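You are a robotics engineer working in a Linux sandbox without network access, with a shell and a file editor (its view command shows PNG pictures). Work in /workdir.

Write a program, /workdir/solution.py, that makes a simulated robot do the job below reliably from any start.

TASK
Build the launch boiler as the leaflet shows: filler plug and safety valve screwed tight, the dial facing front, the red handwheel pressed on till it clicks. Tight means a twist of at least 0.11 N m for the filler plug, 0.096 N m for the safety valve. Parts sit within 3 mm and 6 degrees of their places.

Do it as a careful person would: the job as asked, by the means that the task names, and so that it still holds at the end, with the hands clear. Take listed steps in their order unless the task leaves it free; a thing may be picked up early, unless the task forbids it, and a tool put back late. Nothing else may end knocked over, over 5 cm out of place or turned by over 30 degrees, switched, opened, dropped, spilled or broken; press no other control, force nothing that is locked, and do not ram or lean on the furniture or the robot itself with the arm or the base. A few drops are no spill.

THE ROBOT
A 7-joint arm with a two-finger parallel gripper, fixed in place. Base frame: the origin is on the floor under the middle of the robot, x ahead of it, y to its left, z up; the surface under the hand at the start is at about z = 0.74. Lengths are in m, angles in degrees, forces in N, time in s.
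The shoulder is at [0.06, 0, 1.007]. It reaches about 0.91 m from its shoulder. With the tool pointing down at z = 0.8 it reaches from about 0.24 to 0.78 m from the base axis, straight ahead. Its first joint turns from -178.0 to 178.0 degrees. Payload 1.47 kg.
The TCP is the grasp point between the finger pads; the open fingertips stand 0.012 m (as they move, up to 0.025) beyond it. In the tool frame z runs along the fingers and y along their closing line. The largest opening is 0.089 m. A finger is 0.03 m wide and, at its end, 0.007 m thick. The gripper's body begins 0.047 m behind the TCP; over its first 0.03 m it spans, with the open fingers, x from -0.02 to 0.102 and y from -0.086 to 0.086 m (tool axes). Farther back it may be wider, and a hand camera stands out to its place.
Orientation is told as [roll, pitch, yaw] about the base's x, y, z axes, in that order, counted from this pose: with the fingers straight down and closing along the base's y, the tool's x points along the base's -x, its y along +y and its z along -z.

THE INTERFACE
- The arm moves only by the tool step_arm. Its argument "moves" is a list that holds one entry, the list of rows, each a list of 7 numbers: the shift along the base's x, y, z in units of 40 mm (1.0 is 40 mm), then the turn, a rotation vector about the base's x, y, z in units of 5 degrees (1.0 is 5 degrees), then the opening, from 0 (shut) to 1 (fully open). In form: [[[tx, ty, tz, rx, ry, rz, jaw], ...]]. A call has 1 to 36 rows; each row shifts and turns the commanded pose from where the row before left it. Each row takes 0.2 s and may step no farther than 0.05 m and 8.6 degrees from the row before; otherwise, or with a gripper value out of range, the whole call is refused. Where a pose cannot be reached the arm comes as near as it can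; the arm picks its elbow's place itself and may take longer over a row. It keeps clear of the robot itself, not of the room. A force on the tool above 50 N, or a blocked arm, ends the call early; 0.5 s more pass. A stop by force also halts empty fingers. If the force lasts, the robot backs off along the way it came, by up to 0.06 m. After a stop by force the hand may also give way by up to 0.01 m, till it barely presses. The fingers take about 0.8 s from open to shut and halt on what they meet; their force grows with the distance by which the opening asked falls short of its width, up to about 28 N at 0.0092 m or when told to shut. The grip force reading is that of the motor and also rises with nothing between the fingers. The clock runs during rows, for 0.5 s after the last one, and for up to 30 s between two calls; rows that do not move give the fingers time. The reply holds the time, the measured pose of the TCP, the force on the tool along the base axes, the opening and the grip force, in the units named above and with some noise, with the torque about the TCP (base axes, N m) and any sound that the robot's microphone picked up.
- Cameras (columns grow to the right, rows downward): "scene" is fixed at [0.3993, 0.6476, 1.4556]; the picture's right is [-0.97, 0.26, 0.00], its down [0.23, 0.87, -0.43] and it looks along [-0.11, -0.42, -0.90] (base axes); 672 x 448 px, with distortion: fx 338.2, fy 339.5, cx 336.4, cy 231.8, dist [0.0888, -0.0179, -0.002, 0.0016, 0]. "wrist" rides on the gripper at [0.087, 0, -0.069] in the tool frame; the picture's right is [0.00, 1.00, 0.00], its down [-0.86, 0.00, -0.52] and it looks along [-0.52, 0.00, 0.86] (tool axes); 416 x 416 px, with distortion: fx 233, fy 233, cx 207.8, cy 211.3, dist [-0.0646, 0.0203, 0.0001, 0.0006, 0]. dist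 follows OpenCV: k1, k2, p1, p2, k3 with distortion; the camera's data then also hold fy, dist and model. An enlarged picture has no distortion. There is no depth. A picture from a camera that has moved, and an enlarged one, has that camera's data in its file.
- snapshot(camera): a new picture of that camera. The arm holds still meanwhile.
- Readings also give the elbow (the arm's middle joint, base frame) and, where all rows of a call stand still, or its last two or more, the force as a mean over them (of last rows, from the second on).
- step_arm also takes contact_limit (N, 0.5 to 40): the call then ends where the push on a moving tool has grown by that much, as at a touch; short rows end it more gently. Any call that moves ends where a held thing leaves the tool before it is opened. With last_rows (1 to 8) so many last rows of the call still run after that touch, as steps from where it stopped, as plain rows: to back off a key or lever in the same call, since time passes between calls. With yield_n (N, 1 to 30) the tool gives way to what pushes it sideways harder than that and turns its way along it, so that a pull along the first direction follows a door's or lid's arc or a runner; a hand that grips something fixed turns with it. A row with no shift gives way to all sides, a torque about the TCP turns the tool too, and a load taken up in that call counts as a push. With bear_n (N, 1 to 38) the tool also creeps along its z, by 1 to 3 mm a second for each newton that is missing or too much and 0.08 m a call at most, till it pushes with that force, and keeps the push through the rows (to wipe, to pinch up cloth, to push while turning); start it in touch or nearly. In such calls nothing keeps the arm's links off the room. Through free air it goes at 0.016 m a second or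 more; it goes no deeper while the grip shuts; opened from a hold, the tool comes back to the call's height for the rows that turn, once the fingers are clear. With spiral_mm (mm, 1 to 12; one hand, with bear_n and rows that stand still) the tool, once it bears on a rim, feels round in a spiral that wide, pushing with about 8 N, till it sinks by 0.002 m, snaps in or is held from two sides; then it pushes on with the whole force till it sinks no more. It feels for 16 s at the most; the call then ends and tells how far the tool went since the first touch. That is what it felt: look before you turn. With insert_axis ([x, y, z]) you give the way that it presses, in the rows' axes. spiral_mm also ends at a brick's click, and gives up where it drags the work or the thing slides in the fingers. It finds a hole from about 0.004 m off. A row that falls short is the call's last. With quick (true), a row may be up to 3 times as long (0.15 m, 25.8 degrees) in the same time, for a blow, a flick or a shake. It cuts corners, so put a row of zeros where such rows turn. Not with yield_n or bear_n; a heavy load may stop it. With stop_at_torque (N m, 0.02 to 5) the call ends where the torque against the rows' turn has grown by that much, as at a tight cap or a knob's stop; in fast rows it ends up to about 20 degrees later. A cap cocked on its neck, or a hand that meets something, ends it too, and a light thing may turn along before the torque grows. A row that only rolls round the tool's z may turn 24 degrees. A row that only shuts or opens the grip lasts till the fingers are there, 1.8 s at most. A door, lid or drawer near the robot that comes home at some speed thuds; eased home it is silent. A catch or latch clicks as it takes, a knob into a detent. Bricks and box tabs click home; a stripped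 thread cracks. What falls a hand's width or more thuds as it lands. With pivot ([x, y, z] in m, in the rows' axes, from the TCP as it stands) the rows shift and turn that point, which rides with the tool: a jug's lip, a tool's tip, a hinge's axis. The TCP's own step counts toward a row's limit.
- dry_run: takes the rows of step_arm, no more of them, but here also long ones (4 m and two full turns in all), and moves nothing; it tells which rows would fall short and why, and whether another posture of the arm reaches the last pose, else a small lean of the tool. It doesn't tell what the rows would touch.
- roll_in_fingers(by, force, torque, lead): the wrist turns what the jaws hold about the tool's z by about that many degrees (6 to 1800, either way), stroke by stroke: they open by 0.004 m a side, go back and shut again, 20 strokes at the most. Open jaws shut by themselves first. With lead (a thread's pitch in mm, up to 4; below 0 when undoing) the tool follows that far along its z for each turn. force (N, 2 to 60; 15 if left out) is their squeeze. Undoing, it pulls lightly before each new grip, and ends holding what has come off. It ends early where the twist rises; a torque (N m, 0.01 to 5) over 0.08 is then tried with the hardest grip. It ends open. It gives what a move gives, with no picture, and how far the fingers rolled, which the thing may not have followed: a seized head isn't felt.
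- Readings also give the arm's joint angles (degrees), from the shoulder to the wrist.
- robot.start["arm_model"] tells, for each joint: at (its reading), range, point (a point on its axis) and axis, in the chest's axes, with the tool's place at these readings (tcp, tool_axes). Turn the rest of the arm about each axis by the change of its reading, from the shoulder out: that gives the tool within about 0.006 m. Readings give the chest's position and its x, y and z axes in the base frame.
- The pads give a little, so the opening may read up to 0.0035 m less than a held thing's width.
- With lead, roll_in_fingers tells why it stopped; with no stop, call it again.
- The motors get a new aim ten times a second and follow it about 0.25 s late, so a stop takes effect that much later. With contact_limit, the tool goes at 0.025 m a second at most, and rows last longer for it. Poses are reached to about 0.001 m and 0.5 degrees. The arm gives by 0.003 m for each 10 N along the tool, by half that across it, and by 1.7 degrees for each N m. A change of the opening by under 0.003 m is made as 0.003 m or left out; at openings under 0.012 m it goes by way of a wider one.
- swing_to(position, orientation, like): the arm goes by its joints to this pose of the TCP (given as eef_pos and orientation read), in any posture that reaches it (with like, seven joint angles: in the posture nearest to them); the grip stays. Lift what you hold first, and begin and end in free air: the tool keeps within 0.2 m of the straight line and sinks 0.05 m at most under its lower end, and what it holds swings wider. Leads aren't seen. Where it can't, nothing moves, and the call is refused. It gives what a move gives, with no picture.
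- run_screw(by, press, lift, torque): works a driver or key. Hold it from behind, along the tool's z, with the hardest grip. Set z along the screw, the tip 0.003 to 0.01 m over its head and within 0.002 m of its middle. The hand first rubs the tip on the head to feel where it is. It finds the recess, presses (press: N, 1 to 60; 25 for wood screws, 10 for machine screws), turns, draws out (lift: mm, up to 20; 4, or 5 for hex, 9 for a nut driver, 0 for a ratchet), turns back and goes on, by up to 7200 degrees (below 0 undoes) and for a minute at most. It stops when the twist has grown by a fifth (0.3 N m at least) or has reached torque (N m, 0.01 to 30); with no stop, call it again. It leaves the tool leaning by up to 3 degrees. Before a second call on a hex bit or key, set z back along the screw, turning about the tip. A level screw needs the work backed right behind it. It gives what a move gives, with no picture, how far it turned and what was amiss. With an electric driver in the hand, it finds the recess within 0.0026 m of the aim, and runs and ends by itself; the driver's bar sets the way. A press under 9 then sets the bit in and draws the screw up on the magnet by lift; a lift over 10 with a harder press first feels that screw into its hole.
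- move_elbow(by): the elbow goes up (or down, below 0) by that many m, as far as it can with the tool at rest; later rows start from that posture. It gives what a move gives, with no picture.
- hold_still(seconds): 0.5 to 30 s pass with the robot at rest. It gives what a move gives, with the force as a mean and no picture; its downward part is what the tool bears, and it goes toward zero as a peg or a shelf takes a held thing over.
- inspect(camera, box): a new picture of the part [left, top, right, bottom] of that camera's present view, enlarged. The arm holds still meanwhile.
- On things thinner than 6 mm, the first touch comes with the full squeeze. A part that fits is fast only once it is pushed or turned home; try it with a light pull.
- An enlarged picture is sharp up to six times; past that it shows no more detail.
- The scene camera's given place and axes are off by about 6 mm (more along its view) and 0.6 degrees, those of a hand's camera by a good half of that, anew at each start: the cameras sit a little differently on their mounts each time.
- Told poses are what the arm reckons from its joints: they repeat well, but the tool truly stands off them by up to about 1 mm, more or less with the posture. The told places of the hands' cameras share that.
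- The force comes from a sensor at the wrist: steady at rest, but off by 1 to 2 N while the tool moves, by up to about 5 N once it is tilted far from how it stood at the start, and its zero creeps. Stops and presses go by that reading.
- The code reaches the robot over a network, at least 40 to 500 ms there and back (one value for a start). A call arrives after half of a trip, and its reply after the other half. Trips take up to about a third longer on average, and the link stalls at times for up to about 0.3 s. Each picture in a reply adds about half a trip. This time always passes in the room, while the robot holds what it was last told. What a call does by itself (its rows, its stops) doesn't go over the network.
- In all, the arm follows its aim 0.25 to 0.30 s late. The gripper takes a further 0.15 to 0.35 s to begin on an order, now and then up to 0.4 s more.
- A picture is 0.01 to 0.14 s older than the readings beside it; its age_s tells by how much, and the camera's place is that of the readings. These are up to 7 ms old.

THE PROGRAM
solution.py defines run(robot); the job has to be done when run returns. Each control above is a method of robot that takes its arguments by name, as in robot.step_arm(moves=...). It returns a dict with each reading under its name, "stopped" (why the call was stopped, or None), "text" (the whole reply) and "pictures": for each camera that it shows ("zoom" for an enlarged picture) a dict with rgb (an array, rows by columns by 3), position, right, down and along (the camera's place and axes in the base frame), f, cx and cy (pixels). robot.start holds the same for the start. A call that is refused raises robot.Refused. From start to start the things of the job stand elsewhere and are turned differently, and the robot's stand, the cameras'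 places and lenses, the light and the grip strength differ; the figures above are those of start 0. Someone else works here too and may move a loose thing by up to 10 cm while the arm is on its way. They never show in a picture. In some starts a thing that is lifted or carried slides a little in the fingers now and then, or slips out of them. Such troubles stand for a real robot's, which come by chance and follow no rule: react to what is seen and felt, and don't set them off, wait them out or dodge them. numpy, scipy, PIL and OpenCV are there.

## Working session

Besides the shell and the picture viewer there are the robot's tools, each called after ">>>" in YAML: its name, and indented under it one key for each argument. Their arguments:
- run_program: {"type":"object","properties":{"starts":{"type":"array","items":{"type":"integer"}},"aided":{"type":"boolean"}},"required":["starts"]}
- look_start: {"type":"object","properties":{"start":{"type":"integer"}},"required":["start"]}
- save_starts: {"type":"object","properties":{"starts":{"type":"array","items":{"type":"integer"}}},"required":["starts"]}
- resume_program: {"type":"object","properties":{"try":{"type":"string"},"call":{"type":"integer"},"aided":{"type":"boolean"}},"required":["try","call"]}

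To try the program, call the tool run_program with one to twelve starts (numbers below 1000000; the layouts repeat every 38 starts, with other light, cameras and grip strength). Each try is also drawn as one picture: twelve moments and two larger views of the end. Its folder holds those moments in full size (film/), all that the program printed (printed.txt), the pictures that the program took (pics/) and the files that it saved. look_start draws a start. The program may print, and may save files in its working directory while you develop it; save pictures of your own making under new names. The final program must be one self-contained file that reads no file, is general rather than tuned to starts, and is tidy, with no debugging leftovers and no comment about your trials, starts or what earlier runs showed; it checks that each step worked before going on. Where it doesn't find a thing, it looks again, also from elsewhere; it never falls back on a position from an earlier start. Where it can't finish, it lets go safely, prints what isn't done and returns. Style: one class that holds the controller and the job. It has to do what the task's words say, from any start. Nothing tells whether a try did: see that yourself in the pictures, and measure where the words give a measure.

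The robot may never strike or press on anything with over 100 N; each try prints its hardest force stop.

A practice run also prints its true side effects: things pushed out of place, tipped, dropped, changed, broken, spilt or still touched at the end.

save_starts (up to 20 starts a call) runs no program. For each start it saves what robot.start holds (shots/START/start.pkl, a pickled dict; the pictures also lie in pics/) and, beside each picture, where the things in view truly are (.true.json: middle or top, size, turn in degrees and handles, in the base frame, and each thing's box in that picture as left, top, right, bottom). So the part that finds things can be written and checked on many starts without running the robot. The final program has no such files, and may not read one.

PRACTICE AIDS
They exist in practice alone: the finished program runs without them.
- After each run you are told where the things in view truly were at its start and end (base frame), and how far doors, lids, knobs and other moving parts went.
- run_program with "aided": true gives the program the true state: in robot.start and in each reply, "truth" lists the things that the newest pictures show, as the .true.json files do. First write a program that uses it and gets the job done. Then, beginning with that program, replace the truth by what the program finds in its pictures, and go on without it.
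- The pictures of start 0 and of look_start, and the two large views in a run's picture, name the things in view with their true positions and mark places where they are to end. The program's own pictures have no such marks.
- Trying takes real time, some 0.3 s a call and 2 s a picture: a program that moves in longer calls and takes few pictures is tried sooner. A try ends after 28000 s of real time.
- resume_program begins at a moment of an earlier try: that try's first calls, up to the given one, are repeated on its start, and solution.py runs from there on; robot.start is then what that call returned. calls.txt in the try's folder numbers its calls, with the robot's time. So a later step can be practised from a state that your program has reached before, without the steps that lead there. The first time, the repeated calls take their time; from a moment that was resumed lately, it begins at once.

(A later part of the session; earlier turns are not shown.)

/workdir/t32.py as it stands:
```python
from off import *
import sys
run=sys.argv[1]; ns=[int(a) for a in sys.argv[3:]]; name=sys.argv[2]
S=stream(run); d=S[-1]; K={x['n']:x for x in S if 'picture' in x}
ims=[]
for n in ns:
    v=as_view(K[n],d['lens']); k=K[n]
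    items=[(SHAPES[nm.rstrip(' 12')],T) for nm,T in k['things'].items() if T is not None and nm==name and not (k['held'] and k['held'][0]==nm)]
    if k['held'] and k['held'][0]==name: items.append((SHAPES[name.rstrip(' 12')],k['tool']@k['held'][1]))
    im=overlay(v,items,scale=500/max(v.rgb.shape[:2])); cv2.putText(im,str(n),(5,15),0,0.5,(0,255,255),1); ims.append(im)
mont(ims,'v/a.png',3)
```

View /workdir/v/a.png

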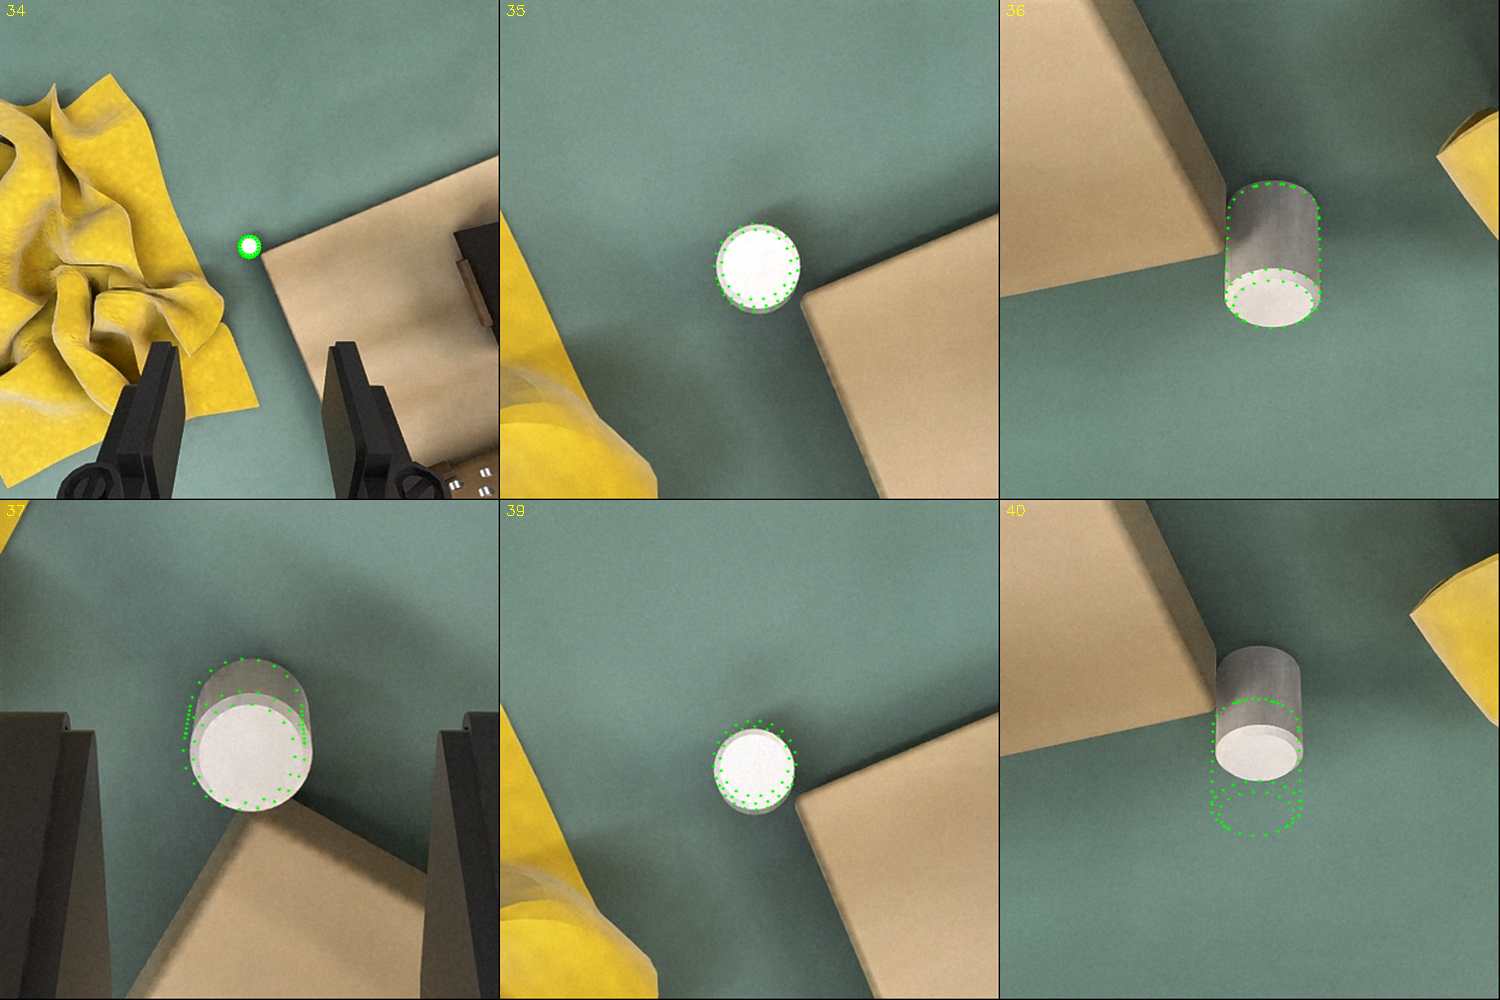

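```bash
cd /workdir && cut -c1-200 runs/020_start149/log.txt | grep -v '] lower' | sed -n '/done saddle 2/,$p' | head -70
```

```text
[321 618s p70] == done saddle 2 cpu 93
[327 636s p73] located shield 1 (-241.1 -48.2 45.1 | 178.8 86.3 -0.1) s0.77 i0.60 o0.60 moved 6.6
[327 636s p73] plan shield 1 via cost 8.1 pitch -120 w4 open 17/17 tip [-26.    0.   20.4] lean 60 36
[328 647s p73] travel: no clear way 135.7 [ 56.  11.  20. 120. -27.  45. -98.] 0
[330 654s p73] travel: no clear way 268.6 [ 97.  55. -10.  32. -44. 131. 116.] 0
[332 656s p73] travel: no clear way 268.5 [ 97.  55. -10.  32. -44. 131. 116.] 0
the arm did not get there: no clear way
[338 674s p76] located shield 1 (-241.1 -48.2 44.8 | 179.0 88.7 -0.0) s0.68 i0.60 o0.60 moved 0.3
[338 674s p76] plan shield 1 via cost 8.5 pitch -120 w4 open 17/17 tip [-26.    0.   20.4] lean 60 36
[339 681s p76] travel: no clear way 136.0 [ 36.  15.  41. 119. -34.  47. -92.] 0
[341 688s p76] travel: no clear way 269.0 [ 96.  55.  -4.  31. -48. 132. 116.] 0
[343 690s p76] travel: no clear way 268.9 [ 95.  55.  -4.  31. -48. 132. 116.] 0
the arm did not get there: no clear way
[349 707s p79] located shield 1 (-242.3 -52.4 50.0 | 179.3 87.1 -0.1) s0.77 i0.60 o0.60 moved 6.8
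[349 707s p79] plan shield 1 via cost 8.9 pitch -120 w4 open 17/17 tip [-26.    0.   20.4] lean 60 36
[350 715s p79] travel: no clear way 136.2 [ 35.  15.  42. 119. -35.  47. -92.] 0
[352 722s p79] travel: no clear way 269.7 [ 96.  53.  -5.  34. -47. 132. 118.] 0
[354 724s p79] travel: no clear way 269.5 [ 96.  53.  -5.  34. -47. 132. 118.] 0
the arm did not get there: no clear way
[360 741s p82] located shield 1 (-242.6 -52.4 50.1 | 180.0 105.0 -0.1) s0.79 i0.60 o0.60 moved 0.4
[360 741s p82] plan shield 1 via cost 9.2 pitch -120 w4 open 17/17 tip [-26.    0.   20.4] lean 60 36
[361 749s p82] travel: no clear way 136.3 [ 38.  13.  39. 120. -32.  47. -94.] 0
[363 756s p82] travel: no clear way 268.9 [ 96.  54.  -5.  32. -47. 133. 116.] 0
[365 758s p82] travel: no clear way 268.6 [ 96.  54.  -5.  32. -47. 133. 116.] 0
the arm did not get there: no clear way
[371 775s p85] located shield 1 (-242.4 -52.3 50.1 | 179.9 50.9 -0.1) s0.77 i0.60 o0.60 moved 0.2
[371 775s p85] plan shield 1 via cost 9.6 pitch -120 w4 open 17/17 tip [-26.    0.   20.4] lean 60 36
[372 783s p85] travel: no clear way 136.4 [ 38.  13.  39. 120. -32.  47. -94.] 0
[374 790s p85] travel: no clear way 269.3 [ 96.  55.  -7.  31. -46. 133. 115.] 0
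[376 792s p85] travel: no clear way 269.0 [ 96.  55.  -7.  31. -46. 133. 115.] 0
the arm did not get there: no clear way
[382 809s p88] located shield 1 (-242.3 -52.3 50.2 | 179.9 58.6 -0.1) s0.74 i0.60 o0.60 moved 0.2
[382 809s p88] plan shield 1 via cost 10.0 pitch -120 w4 open 17/17 tip [-26.    0.   20.4] lean 60 36
[383 817s p88] travel: no clear way 136.4 [ 36.  13.  41. 120. -33.  48. -93.] 0
[385 824s p88] travel: no clear way 268.6 [ 96.  54.  -5.  33. -47. 132. 116.] 0
[387 826s p88] travel: no clear way 268.6 [ 96.  54.  -5.  33. -47. 132. 116.] 0
the arm did not get there: no clear way
[393 843s p91] located shield 1 (-242.4 -52.5 50.0 | 179.9 38.8 -0.1) s0.79 i0.60 o0.60 moved 0.3
[393 843s p91] plan shield 1 via cost 10.2 pitch -128 w4 open 17/17 tip [-35.8   0.   12.7] lean 53 42
[396 855s p92] hover (-242.3 -52.4 49.6 | 179.7 15.8 -0.4) s0.80 last 0.80
[400 862s p92] grip w4.1 of 4.0 20.4 [ 0.4  0.2 -0.1] [0.1 0. ]
[404 872s p93] in hand s0.99 (0.0 -0.2 -0.0 | 0.6 0.0 0.4)
[426 905s p94] gone shield 1 s0.18 i0.60 o0.60
[441 934s p97] found shield (69.9 58.1 6.2 | 23.2 -147.8 175.5) s0.81 i0.60 o0.60
[443 956s p98] gone shield 1 s0.22 i0.60 o0.60
[494 989s p110] found shield (73.9 -231.7 -3.6 | 13.0 91.2 -179.9) s0.63 i0.60 o0.60
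[501 1047s p113] located shield 1 (51.2 -236.7 -17.2 | 16.8 -29.8 2.3) s0.62 i0.60 o0.60 moved 25.8
[501 1047s p113] plan shield 1 final cost 1.0 pitch 0 w4 open 17/17 tip [ 0.  0. 25.] lean 17 0
[505 1059s p114] hover (51.1 -237.2 -18.2 | 16.4 -30.9 2.2) s0.62 last 0.63
[511 1069s p114] grip w0.0 of 4.0 18.2 [-0.1  0.1  0.4] [-0.1 -0.1]
the fingers missed the shield 1
[520 1093s p117] located shield 1 (44.9 -237.7 -10.7 | 27.4 -9.9 2.5) s0.57 i0.60 o0.60 moved 12.1
[520 1093s p117] plan shield 1 final cost 1.2 pitch -15 w4 open 17/17 tip [ 5.   0.  29.5] lean 13 15
[524 1105s p118] hover (44.9 -238.2 -10.5 | 27.4 -9.9 2.5) s0.54 last 0.38
[531 1116s p118] grip w0.0 of 4.0 17.7 [-0.1 -0.1  0.9] [0.4 0. ]
the fingers missed the shield 1
[540 1138s p121] located shield 1 (52.3 -247.6 31.7 | 70.2 -175.2 148.8) s0.65 i0.60 o0.60 moved 29.8
[540 1138s p121] plan shield 1 final cost 2.8 pitch -22 w4 open 17/17 tip [ 6.3  0.  33.3] lean 49 22
[543 1144s p122] hover (52.2 -247.2 32.0 | 70.2 -175.2 148.9) s0.52 last 0.56
[549 1155s p122] grip w0.0 of 4.0 18.0 [-0.2  0.3  0.3] [-0.2 -0.2]
the fingers missed the shield 1
[555 1169s p123] gone shield 1 s0.27 i0.60 o0.60
[626 1254s p138] found shield (150.7 -193.6 81.0 | 146.1 -168.2 -5.1) s0.82 i0.60 o0.60
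[629 1295s p139] gone shield 1 s0.20 i0.60 o0.60
[673 1340s p151] found shield (405.7 -5.5 49.4 | 92.5 -89.4 -165.7) s0.65 i0.60 o0.60
[676 1384s p152] gone shield 1 s0.19 i0.60 o0.60
[720 1439s p164] found shield (-186.5 -236.9 -1.0 | 4.8 120.1 -179.8) s0.61 i0.60 o0.60
[726 1488s p167] located shield 1 (-193.5 -235.8 -12.3 | 0.3 -74.3 179.9) s0.64 i0.60 o0.60 moved 12.7
[726 1488s p167] plan shield 1 final cost 1.0 pitch 8 w4 open 17/17 tip [-2.5  0.  28.7] lean 7 7
[730 1504s p168] hover (-193.2 -234.8 -13.1 | 1.0 -91.1 179.9) s0.53 last 0.59
```

```bash
cd /workdir && cut -c1-200 runs/020_start115/log.txt | grep -v '] lower' | sed -n '/done shield 1/,$p' | head -70
```

```text
[371 770s p78] == done shield 1 cpu 90
[376 785s p81] located shield 2 (-244.0 -102.8 0.7 | 1.0 47.9 0.6) s0.83 i0.60 o0.60 moved 1.0
[376 785s p81] plan shield 2 final cost 0.8 pitch 0 w4 open 17/17 tip [ 0.  0. 25.] lean 1 0
[379 792s p82] hover (-243.7 -102.5 0.8 | 0.3 -76.7 0.0) s0.77 last 0.80
[384 801s p82] grip w4.1 of 4.0 25.3 [ 0.3  0.7 -1. ] [-0.2  0.2]
[387 809s p82] heard  thud
stopped in row 18: the held thing left the tool; the commanded pose is now the measured one
[387 809s p82] stopped: stopped in row 18: the held thing left the tool; the commanded pose is now the measured one [-0.3  0.2 -0.9]
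the shield 2 slipped out of the fingers
[390 816s p83] assembly [ 0.  -0.  -0.1] yaw 0.03 bedplate [-0.  0. -0.] s0.59 n518
[391 816s p84] sits burner s0.65 n346 best 0.65 (-0.0 0.0 0.1 | -0.5 -0.9 -0.4)
[392 816s p85] sits wick 1 s0.58 n52 best 0.66 (-0.5 -0.0 1.2 | -0.0 6.8 -0.0)
[393 816s p86] sits wick 2 s0.81 n52 best 0.81 (0.3 0.0 0.9 | -0.4 1.0 0.1)
[394 816s p87] sits saddle 1 s0.81 n264 best 0.81 (0.0 0.0 -0.0 | -0.1 0.0 0.0)
[395 816s p88] sits saddle 2 s0.81 n239 best 0.81 (0.0 0.1 -0.2 | -0.1 -0.2 -0.2)
[396 816s p89] sits shield 1 s0.87 n339 best 0.87 (0.1 0.3 -1.0 | 0.6 0.1 0.3)
[410 848s p92] found shield (-160.7 -56.9 1.9 | 89.7 29.1 119.1) s0.78 i0.60 o0.60
[416 883s p95] located shield 2 (-160.8 -56.9 3.0 | 89.9 29.1 119.1) s0.83 i0.60 o0.60 moved 1.0
[416 883s p95] plan shield 2 via cost 10.7 pitch 180 w50 open 63/63 tip [30. -2. 25.] lean 0 70
[419 899s p96] hover (-160.8 -56.8 2.5 | 89.8 29.2 119.2) s0.82 last 0.79
[427 913s p96] grip w48.5 of 50.0 27.4 [-1.1  1.6  8.3] [-0.3  0.6]
[428 914s p96] stopped: stopped in row 3: the held thing left the tool; the commanded pose is now the measured one [0.5 0.6 0. ]
the shield 2 slipped out of the fingers
[431 922s p97] assembly [ 0.1 -0.1 -0.1] yaw 0.02 bedplate [-0.  0. -0.] s0.57 n517
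[432 922s p98] sits burner s0.68 n346 best 0.68 (-0.1 -0.0 0.1 | -0.4 -0.9 -0.3)
[433 922s p99] sits wick 1 s0.59 n52 best 0.62 (-0.5 -0.0 1.3 | -0.0 6.8 -0.0)
[434 922s p100] sits wick 2 s0.84 n52 best 0.84 (0.3 0.0 0.9 | -0.4 1.0 0.1)
[435 922s p101] sits saddle 1 s0.83 n264 best 0.83 (0.0 0.0 0.0 | -0.0 0.0 0.0)
[436 922s p102] sits saddle 2 s0.81 n239 best 0.81 (0.0 -0.0 -0.0 | 0.0 -0.0 -0.0)
[437 922s p103] sits shield 1 s0.87 n339 best 0.87 (0.1 0.3 -1.0 | 0.6 0.2 0.3)
[454 961s p106] found shield (-161.6 -61.4 2.3 | 90.0 30.6 120.6) s0.78 i0.60 o0.60
[460 998s p109] located shield 2 (-161.8 -61.3 2.6 | 89.9 30.5 120.5) s0.81 i0.60 o0.60 moved 0.4
[460 998s p109] plan shield 2 via cost 11.3 pitch 172 w50 open 56/63 tip [ 9.  -0.7 25. ] lean 7 62
[463 1014s p110] hover (-161.7 -61.2 2.5 | 89.8 30.5 120.5) s0.80 last 0.78
[469 1024s p110] grip w50.0 of 50.0 28.4 [ 0.1  0.5 -1.1] [-0.4  0. ]
[473 1034s p111] in hand s0.52 (-0.1 -0.3 0.8 | 0.5 0.1 0.2)
[497 1088s p114] located shield 2 (85.1 -24.9 69.6 | 96.9 97.4 -179.7) s0.52 i0.60 o0.60 moved 9.4
[497 1088s p114] plan shield 2 via cost 4.2 pitch 120 w50 open 63/63 tip [25.7 -5.9 25. ] lean 15 10
[500 1102s p115] hover (85.2 -24.9 69.4 | 96.9 97.5 -179.6) s0.48 last 0.40
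[508 1116s p115] grip w38.4 of 50.0 1.1 [1.8 2.1 1.3] [-0.3  0.5]
the fingers missed the shield 2
[518 1151s p118] located shield 2 (96.2 -25.2 60.3 | 98.1 99.6 -178.0) s0.46 i0.60 o0.60 moved 13.9
[531 1171s p121] found shield (-8.1 43.9 55.6 | 125.4 8.3 -15.3) s0.57 i0.60 o0.60
[533 1194s p122] gone shield 2 s0.30 i0.60 o0.60
[576 1253s p134] found shield (-122.5 -201.5 43.6 | 49.6 3.5 175.1) s0.63 i0.60 o0.60
[579 1301s p135] gone shield 2 s0.23 i0.60 o0.60
[623 1364s p147] found shield (-136.8 -234.0 39.4 | 175.8 -101.2 -0.1) s0.69 i0.60 o0.60
[629 1416s p150] located shield 2 (-135.7 -234.7 40.1 | 178.9 95.8 -0.2) s0.56 i0.60 o0.60 moved 2.1
[629 1416s p150] plan shield 2 via cost 8.5 pitch -135 w4 open 17/17 tip [-28.3   0.   22.1] lean 45 48
[633 1438s p151] hover (-135.8 -235.1 40.3 | 178.9 100.2 -0.1) s0.65 last 0.85
[640 1452s p151] grip w0.0 of 4.0 20.6 [-1.8  0.1  0. ] [0.3 0.3]
the fingers missed the shield 2
[649 1474s p154] located shield 2 (-131.2 -234.6 35.3 | 179.0 98.4 -0.1) s0.65 i0.60 o0.60 moved 6.8
[649 1474s p154] plan shield 2 via cost 8.6 pitch -142 w4 open 17/17 tip [-28.4   0.   22.5] lean 37 55
[653 1496s p155] hover (-131.2 -234.7 35.3 | 179.0 97.2 -0.2) s0.54 last 0.61
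[659 1508s p155] grip w0.0 of 4.0 22.7 [-1.2  0.2  0.2] [0.  0.2]
the fingers missed the shield 2
[668 1531s p158] located shield 2 (-128.9 -247.4 61.9 | 177.9 -56.6 -0.2) s0.58 i0.60 o0.60 moved 27.6
[668 1531s p158] plan shield 2 via cost 8.5 pitch -128 w4 open 17/17 tip [-28.1   0.   22.4] lean 54 42
[672 1552s p159] hover (-128.9 -247.2 61.6 | 178.0 -55.8 -0.2) s0.56 last 0.40
[677 1562s p159] grip w0.0 of 4.0 22.4 [-2.2  0.   0.2] [0.3 0.1]
the fingers missed the shield 2
[686 1584s p162] located shield 2 (-127.1 -247.5 55.0 | 178.8 46.0 -0.2) s0.60 i0.60 o0.60 moved 6.9
[686 1584s p162] plan shield 2 via cost 8.9 pitch -135 w4 open 17/17 tip [-28.3   0.   22.1] lean 46 48
[690 1606s p163] hover (-126.7 -247.2 54.7 | 179.1 105.3 -0.1) s0.61 last 0.60
[698 1620s p163] grip w0.0 of 4.0 22.9 [-1.7  0.4 -0.4] [ 0.4 -0.6]
the fingers missed the shield 2
[707 1641s p166] located shield 2 (-130.0 -251.0 57.7 | 179.2 95.9 -0.1) s0.62 i0.60 o0.60 moved 5.8
[707 1641s p166] plan shield 2 via cost 8.9 pitch -120 w4 open 17/17 tip [-26.    0.   20.4] lean 60 36
[711 1663s p167] hover (-130.4 -251.2 58.0 | 179.1 101.1 -0.1) s0.59 last 0.45
```

```bash
cd /workdir && python3 t32.py 020_start149 'shield 1' 71 72 73 75 76 79 91 92 93
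```

```text
(no output)
```

View /workdir/v/a.png

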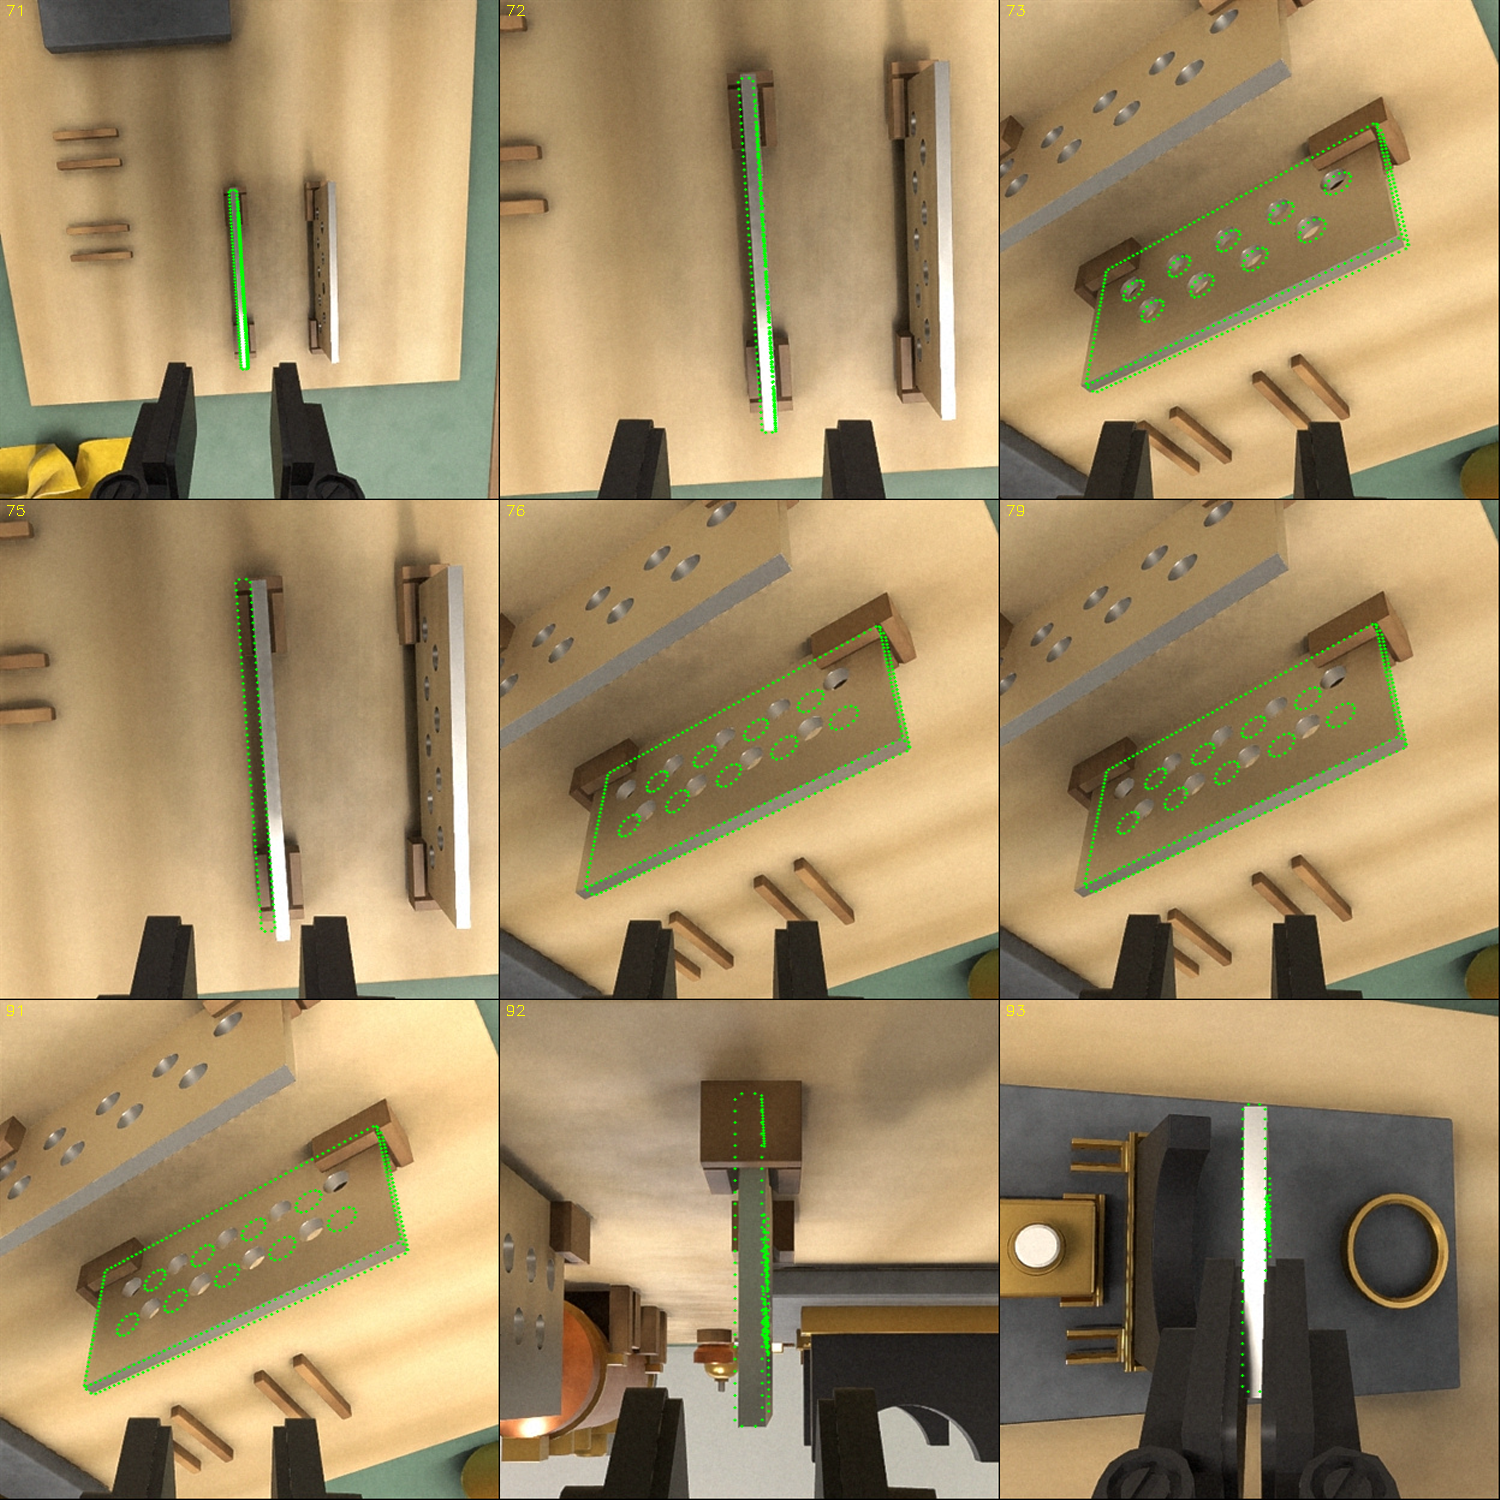

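```bash
cd /workdir && python3 t32.py 020_start115 'shield 2' 96 110 111 112 113 114 115 117 118
```

```text
(no output)
```

View /workdir/v/a.png

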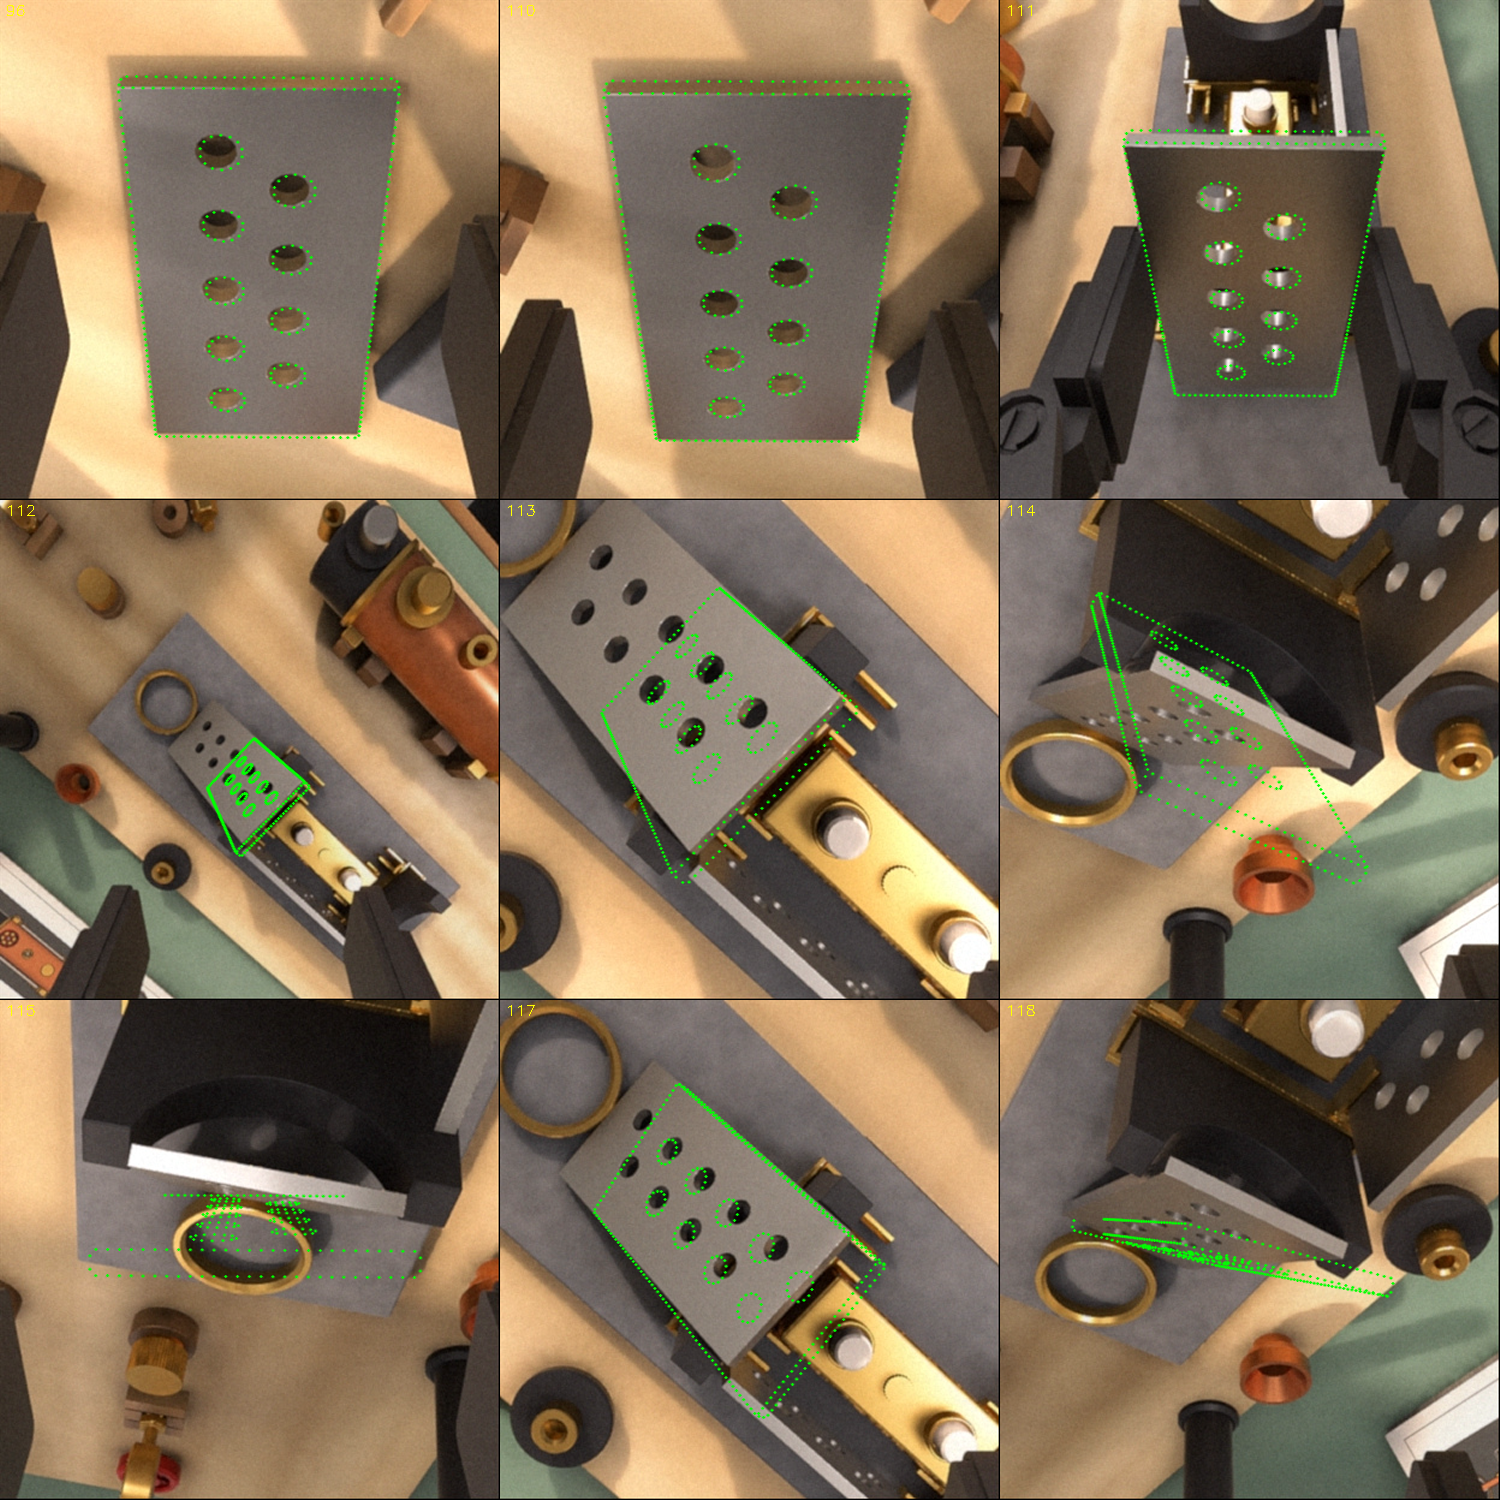

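```bash
cd /workdir && cat src/30_vision.py src/35_finding.py
```

```text
# ------------------------------------------------------------------ pictures

PACKING = {np.dtype(np.uint8): 255, np.dtype(np.int16): 4096}


def stitched(tiles):
    """Enlarged pictures from one place, evened out in brightness and joined into one."""
    f = tiles[0]['f']
    spans = [((np.array([(0, 0), t['rgb'].shape[1::-1]]) - (t['cx'], t['cy'])) * f / t['f']) for t in tiles]
    low, high = np.min(spans, axis=(0, 1)), np.max(spans, axis=(0, 1))
    rgb = np.zeros((*np.round(high - low).astype(int)[::-1], 3), np.float32)
    for tile, span in zip(tiles, spans):
        part = cv2.warpAffine(tile['rgb'].astype(np.float32), np.c_[np.eye(2) * f / tile['f'], span[0] - low],
                              rgb.shape[1::-1], borderValue=(np.nan,) * 3)
        both = (rgb[..., 1] > 0) & (part[..., 1] > 20) & (part[..., 1] < 230)
        if both.sum() > 200:
            part *= np.median(rgb[both, 1] / part[both, 1])
        rgb = np.where(np.isnan(part), rgb, part)
    return {**tiles[0], 'rgb': rgb, 'cx': -low[0], 'cy': -low[1]}


def packed(image, kind=np.uint8):
    """An image in whole numbers, which take less room; `sample` reads it back."""
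    return np.rint(image * PACKING[np.dtype(kind)]).astype(kind)


def make_view(picture, lens):
    """An undistorted picture with its camera; `lens` is the correction to the camera's told pose."""
    told = pose(np.array(picture['position']) * 1000,
                Rotation.from_matrix(np.array([picture[k] for k in ('right', 'down', 'along')]).T).as_matrix())
    rgb = cv2.GaussianBlur(picture['rgb'].astype(np.float32), (0, 0), 0.7)
    red, green, blue = np.log(rgb + 25).transpose(2, 0, 1)
    tones = packed(np.dstack([(red + green + blue) / 3, 1.5 * (red - green), 1.2 * (green - blue)]), np.int16)
    return SimpleNamespace(filled=rgb.max(2) > 0, tones=tones, told=told, T=told @ lens, f=picture['f'],
                           centre=np.array([picture['cx'], picture['cy']]), size=np.array(rgb.shape[1::-1]),
                           blockers=[], open=None, paints=None, play=1e-4)


def project(view, points):
    p = (np.asarray(points) - view.T[:3, 3]) @ view.T[:3, :3]
    return p[..., :2] / np.maximum(p[..., 2:], 1.0) * view.f + view.centre


def onto_level(view, pixels, height):
    """Where the rays through the pixels meet a level plane."""
    pixels = np.asarray(pixels, float)
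    rays = np.concatenate([(pixels - view.centre) / view.f, np.ones_like(pixels[..., :1])], -1) @ view.T[:3, :3].T
    return view.T[:3, 3] + rays * (height - view.T[2, 3]) / np.minimum(rays[..., 2:], -1e-3)


def in_sight(view, points, margin=3):
    pixels = project(view, points)
    seen = ((pixels > margin) & (pixels < view.size - 1 - margin)).all(1)
    for shape, T in view.blockers:
        back = inverse(T)
        eye, p = moved(back, view.T[:3, 3]), moved(back, points)
        near = seen & (np.linalg.norm(np.cross(unit(p - eye), shape.middle - eye), axis=1) < shape.reach)
        if near.any():
            seen[near] = ~hidden(shape, eye, p[near])
    return seen


def sample(image, pixels):
    pixels = pixels.astype(np.float32)
    values = cv2.remap(image, pixels[..., 0], pixels[..., 1], cv2.INTER_LINEAR, borderMode=cv2.BORDER_REPLICATE)
    return values / np.float32(PACKING[image.dtype])


def edges_in_view(shape, T, view):
    points, tangents = visible_edges(shape, moved(inverse(T), view.T[:3, 3]))
    world = moved(T, points)
    slant = np.linalg.norm(np.cross(tangents @ T[:3, :3].T, unit(world - view.T[:3, 3])), axis=1)
    seen = in_sight(view, world) & (slant > 0.25)
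    return points[seen], tangents[seen]


def common_shift(merit, across):
    """The one shift in the picture, in steps of the search lines, that brings most of the model onto edges."""
    half = merit.shape[1] // 2
    shifts = np.mgrid[-half:half + 1, -half:half + 1].reshape(2, -1).T
    shifts = shifts[np.linalg.norm(shifts, axis=1) <= half]
    some = slice(None, None, 1 + len(merit) // 250)
    wide = cv2.GaussianBlur(cv2.dilate(merit[some].astype(np.float32) ** 2, np.ones((1, 3))), (5, 1), 0)
    total = np.take_along_axis(wide, np.rint(across[some] @ shifts.T).astype(int) + half, 1).mean(0)
    return shifts[(total * (1 - 0.1 * (shifts ** 2).sum(1) / half ** 2)).argmax()]


def match_edges(view, T, points, tangents, reach):
    """Looks across each model edge, up to `reach` mm, for the picture's edge.

    Gives the gaps in mm, their weights, and how the gaps change with the thing's and the camera's pose."""
    C = inverse(view.T) @ T
    p, t = moved(C, points), tangents @ C[:3, :3].T
    pixels = p[:, :2] / p[:, 2:] * view.f + view.centre
    along = unit(t[:, :2] * p[:, 2:] - p[:, :2] * t[:, 2:])
    across = np.c_[-along[:, 1], along[:, 0]]
    pixel_size = p[:, 2] / view.f
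    spread = max(reach / np.median(pixel_size), 1.5)
    stride = max(1.0, spread / 16)
    steps = np.arange(-np.ceil(spread / stride) - 2, np.ceil(spread / stride) + 3) * stride
    line = pixels[:, None] + steps[None, :, None] * across[:, None]
    side = max(1.5, min(4.0, 0.5 / np.median(pixel_size))) * along[:, None]
    strips = [sample(view.tones, line + k * side) for k in (-1, 0, 1)]
    strip = sum(strips) / 3
    strength = np.linalg.norm(strip[:, 2:] - strip[:, :-2], axis=2)
    slant = np.linalg.norm(strips[2] - strips[0], axis=2)[:, 1:-1] / np.linalg.norm(side[0])
    left, here, right = strength[:, :-2], strength[:, 1:-1], strength[:, 2:]
    merit = here / (here + 0.1) * (here >= left) * (here > right) * (slant[:, 1:-1] < 0.6 * here + 0.01)
    off = steps[2:-2] if reach < 2.5 else 2.5 * (steps[2:-2] - (across @ common_shift(merit, across) * stride)[:, None])
    best = (merit * np.exp(-(off / (0.7 * spread)) ** 2)).argmax(1)
    pick = np.arange(len(best)), best
    fine = 0.5 * (right[pick] - left[pick]) / np.maximum(2 * here[pick] - left[pick] - right[pick], 1e-6)
    gaps = (steps[2:-2][best] + np.clip(fine, -0.5, 0.5) * stride) * pixel_size
    push = np.c_[across, -(across * p[:, :2]).sum(1) / p[:, 2]]
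    own = push @ C[:3, :3]
    return SimpleNamespace(gaps=gaps, weights=merit[pick], pixel_size=pixel_size,
                           by_thing=np.c_[own, np.cross(points, own)], by_camera=-np.c_[push, np.cross(p, push)])


def robust(match, reach):
    scale = np.maximum(0.35 * reach, 0.6 * match.pixel_size)
    return match.weights / (1 + (match.gaps / scale) ** 2) ** 2


def fit(shape, T, views, reaches=(3, 2, 1.2, 0.7, 0.5), give=(5, 5, 5, 10, 10, 10), about=None):
    """Moves the model onto its edges in the views, and each view sideways as far as its play allows.

    `give` is the model's freedom (mm, degrees) along its own axes, or along those of the frame `about`."""
    own = np.eye(4) if about is None else inverse(about) @ T
    R = own[:3, :3]
    carry = np.block([[R, np.cross(own[:3, 3], R.T).T], [0 * R, R]]) / np.r_[give[:3], np.radians(give[3:])][:, None]
    stiffness = np.diag(np.r_[np.zeros(6), np.repeat([view.play for view in views], 2) ** -2.0])
    stiffness[:6, :6] = carry.T @ carry
    start, slips = T, np.zeros(2 * len(views))
    for reach in reaches:
        seen = [(view, *edges_in_view(shape, T, view)) for view in views]
        for _ in range(3):
            H, g = stiffness.copy(), -stiffness @ np.r_[departure(start, T), slips]
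            for k, (view, points, tangents) in enumerate(seen):
                if len(points) > 5:
                    m, columns = match_edges(view, T, points, tangents, reach), np.r_[0:6, 6 + 2 * k, 7 + 2 * k]
                    J, w = np.c_[m.by_thing, m.by_camera[:, :2]], robust(m, reach) / (0.4 + m.pixel_size) ** 2
                    H[np.ix_(columns, columns)] += (J.T * w) @ J
                    g[columns] += (J.T * w) @ m.gaps
            step = np.linalg.solve(H, g)
            T, slips = nudged(T, step[:6]), slips + step[6:]
            for view, slip in zip(views, step[6:].reshape(-1, 2)):
                view.T = view.T @ shift(*slip)
    return T


def edge_support(shape, T, views):
    """The share of the model's edges in sight that lie on an edge of the pictures, and their number."""
    found = count = 0
    for view in views:
        points, tangents = edges_in_view(shape, T, view)
        if len(points) > 5:
            m = match_edges(view, T, points, tangents, 0.7)
            found += (np.minimum(m.weights / 0.4, 1) * (abs(m.gaps) < 0.35 + 0.5 * m.pixel_size)).sum()
            count += len(points)
    return found / max(count, 1), count


def fit_lens(things, views, lens, reaches, play=(4.0, 0.5)):
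    """Fits the camera's seat on the hand together with the things, each a [shape, pose, views, give] list."""
    for view in views:
        view.T = view.told @ lens
    gives = np.array([np.repeat(play, 3)] + [thing[3] for thing in things], float) * np.repeat((1, np.pi / 180), 3)
    starts = [lens] + [thing[1] for thing in things]
    for reach in reaches:
        seen = [[(view, *edges_in_view(shape, T, view)) for view in own] for shape, T, own, _ in things]
        for _ in range(3):
            H = np.diag(gives.ravel() ** -2)
            g = -H @ np.concatenate([departure(start, T) for start, T in zip(starts, [lens] + [thing[1] for thing in things])])
            for k, (_, T, _, _) in enumerate(things):
                columns = np.r_[0:6, 6 + 6 * k:12 + 6 * k]
                for view, points, tangents in seen[k]:
                    if len(points) > 5:
                        m = match_edges(view, T, points, tangents, reach)
                        J, w = np.c_[m.by_camera, m.by_thing], robust(m, reach) / (0.2 + m.pixel_size) ** 2
                        H[np.ix_(columns, columns)] += (J.T * w) @ J
                        g[columns] += (J.T * w) @ m.gaps
            step = np.linalg.solve(H, g)
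            lens = nudged(lens, step[:6])
            for view in views:
                view.T = view.told @ lens
            for k, thing in enumerate(things):
                thing[1] = nudged(thing[1], step[6 + 6 * k:12 + 6 * k])
    return lens


# ------------------------------------------------------------------ finding things

def top_view(view, frame, xs, ys, image, mask):
    """An image of the view laid onto the plane z = 0 of the frame, and where the mask leaves it in sight."""
    grid = np.stack([*np.meshgrid(xs, ys), np.zeros((len(ys), len(xs)))], -1)
    pixels = project(view, moved(frame, grid))
    return sample(image, pixels), (moved(inverse(view.T) @ frame, grid)[..., 2] > 1) & (sample(mask, pixels) > 0.99)


def uncovered(view, solids, margin):
    """A mask of where the picture shows none of the (shape, pose) pairs; flat ground doesn't count."""
    mask = np.pad(view.filled[1:-1, 1:-1], 1) * np.uint8(255)
    for shape, T in solids:
        for face in project(view, moved(T, shape.faces[~np.isin(shape.paints, ('wood', 'grey'))])):
            cv2.fillConvexPoly(mask, face.clip(-20000, 20000).astype(np.int32), 0)
    return cv2.erode(mask, np.ones((2 * margin + 1,) * 2, np.uint8))


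def open_pixels(view):
    """A mask of where the picture is not covered by the hand."""
    if view.open is None:
        view.open = uncovered(view, view.blockers[:1], 5)
    return view.open


def tints(view, wood):
    """How much lighter, redder and yellower than the board each pixel is."""
    return np.moveaxis(view.tones / np.float32(PACKING[view.tones.dtype]) - wood, -1, 0)


def board_guess(view, near, span, yaws, step):
    """The pose near the given one at which the bright, warm board with the dark bedplate on it stands out best."""
    xs, ys = np.arange(-370, 455, step), np.arange(-245, 150, step)
    pattern = np.zeros((len(ys), len(xs)), np.float32)
    for shape, value in ((SHAPES['board'], 1), (SHAPES['bedplate'], -0.5)):
        pattern[np.ix_((ys > shape.low[1]) & (ys < shape.high[1]), (xs > shape.low[0]) & (xs < shape.high[0]))] = value
    best = (-np.inf, None)
    for yaw in yaws:
        frame = near @ turn(Z, yaw)
        tones, seen = top_view(view, frame, *(np.arange(v[0] - span, v[-1] + span, step) for v in (xs, ys)),
                               view.tones, open_pixels(view))
        tones = tones - np.median(tones[seen], axis=0)
        wood = (np.tanh((tones[..., 1] - 0.05) / 0.1) + tones[..., 0]) * seen
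        score = cv2.matchTemplate(wood.astype(np.float32), pattern - pattern.mean(), cv2.TM_CCORR)
        row, column = np.unravel_index(score.argmax(), score.shape)
        if score.max() > best[0]:
            best = (score.max(), frame @ shift(column * step - span, row * step - span))
    return best[1]


def leaflet_guess(views, board, wood):
    """The pose of the leaflet, which leans back behind the board: where its white rim borders on something else."""
    rim = [(x, 5) for x in np.linspace(-205, 205, 14)] + [(s * 205, z) for s in (1, -1) for z in np.linspace(20, 150, 6)]
    beyond = [(x, -7) for x in np.linspace(-205, 205, 14)] + [(s * 218, z) for s in (1, -1) for z in np.linspace(20, 150, 6)]
    lean = turn(X, -30)
    spots = moved(lean, np.insert(np.array(rim + beyond), 1, 0, axis=1))
    places = moved(board, [(x, y, -BOARD_THICKNESS) for x in range(-300, 400, 8) for y in range(120, 380, 6)])
    papers = []
    for view in views:
        light, red, yellow = tints(view, wood)
        paper = expit((-0.1 - yellow) / 0.03) * expit((red + 0.29) / 0.03) * expit((light + 0.7) / 0.1)
        papers.append(np.dstack([packed(paper), open_pixels(view)]))
    best = (-np.inf, None)
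    for yaw in np.arange(-40, 41, 2.5):
        R = (board @ turn(Z, yaw))[:3, :3]
        score = 0
        for view, paper in zip(views, papers):
            values = sample(paper, project(view, places[:, None] + spots @ R.T))
            inside, outside = np.split(values, 2, axis=1)
            score = score + ((inside[..., 0] - outside[..., 0]) * inside[..., 1] * outside[..., 1]).sum(1)
        if score.max() > best[0]:
            best = (score.max(), pose(places[score.argmax()], R) @ lean)
    return best[1]
```

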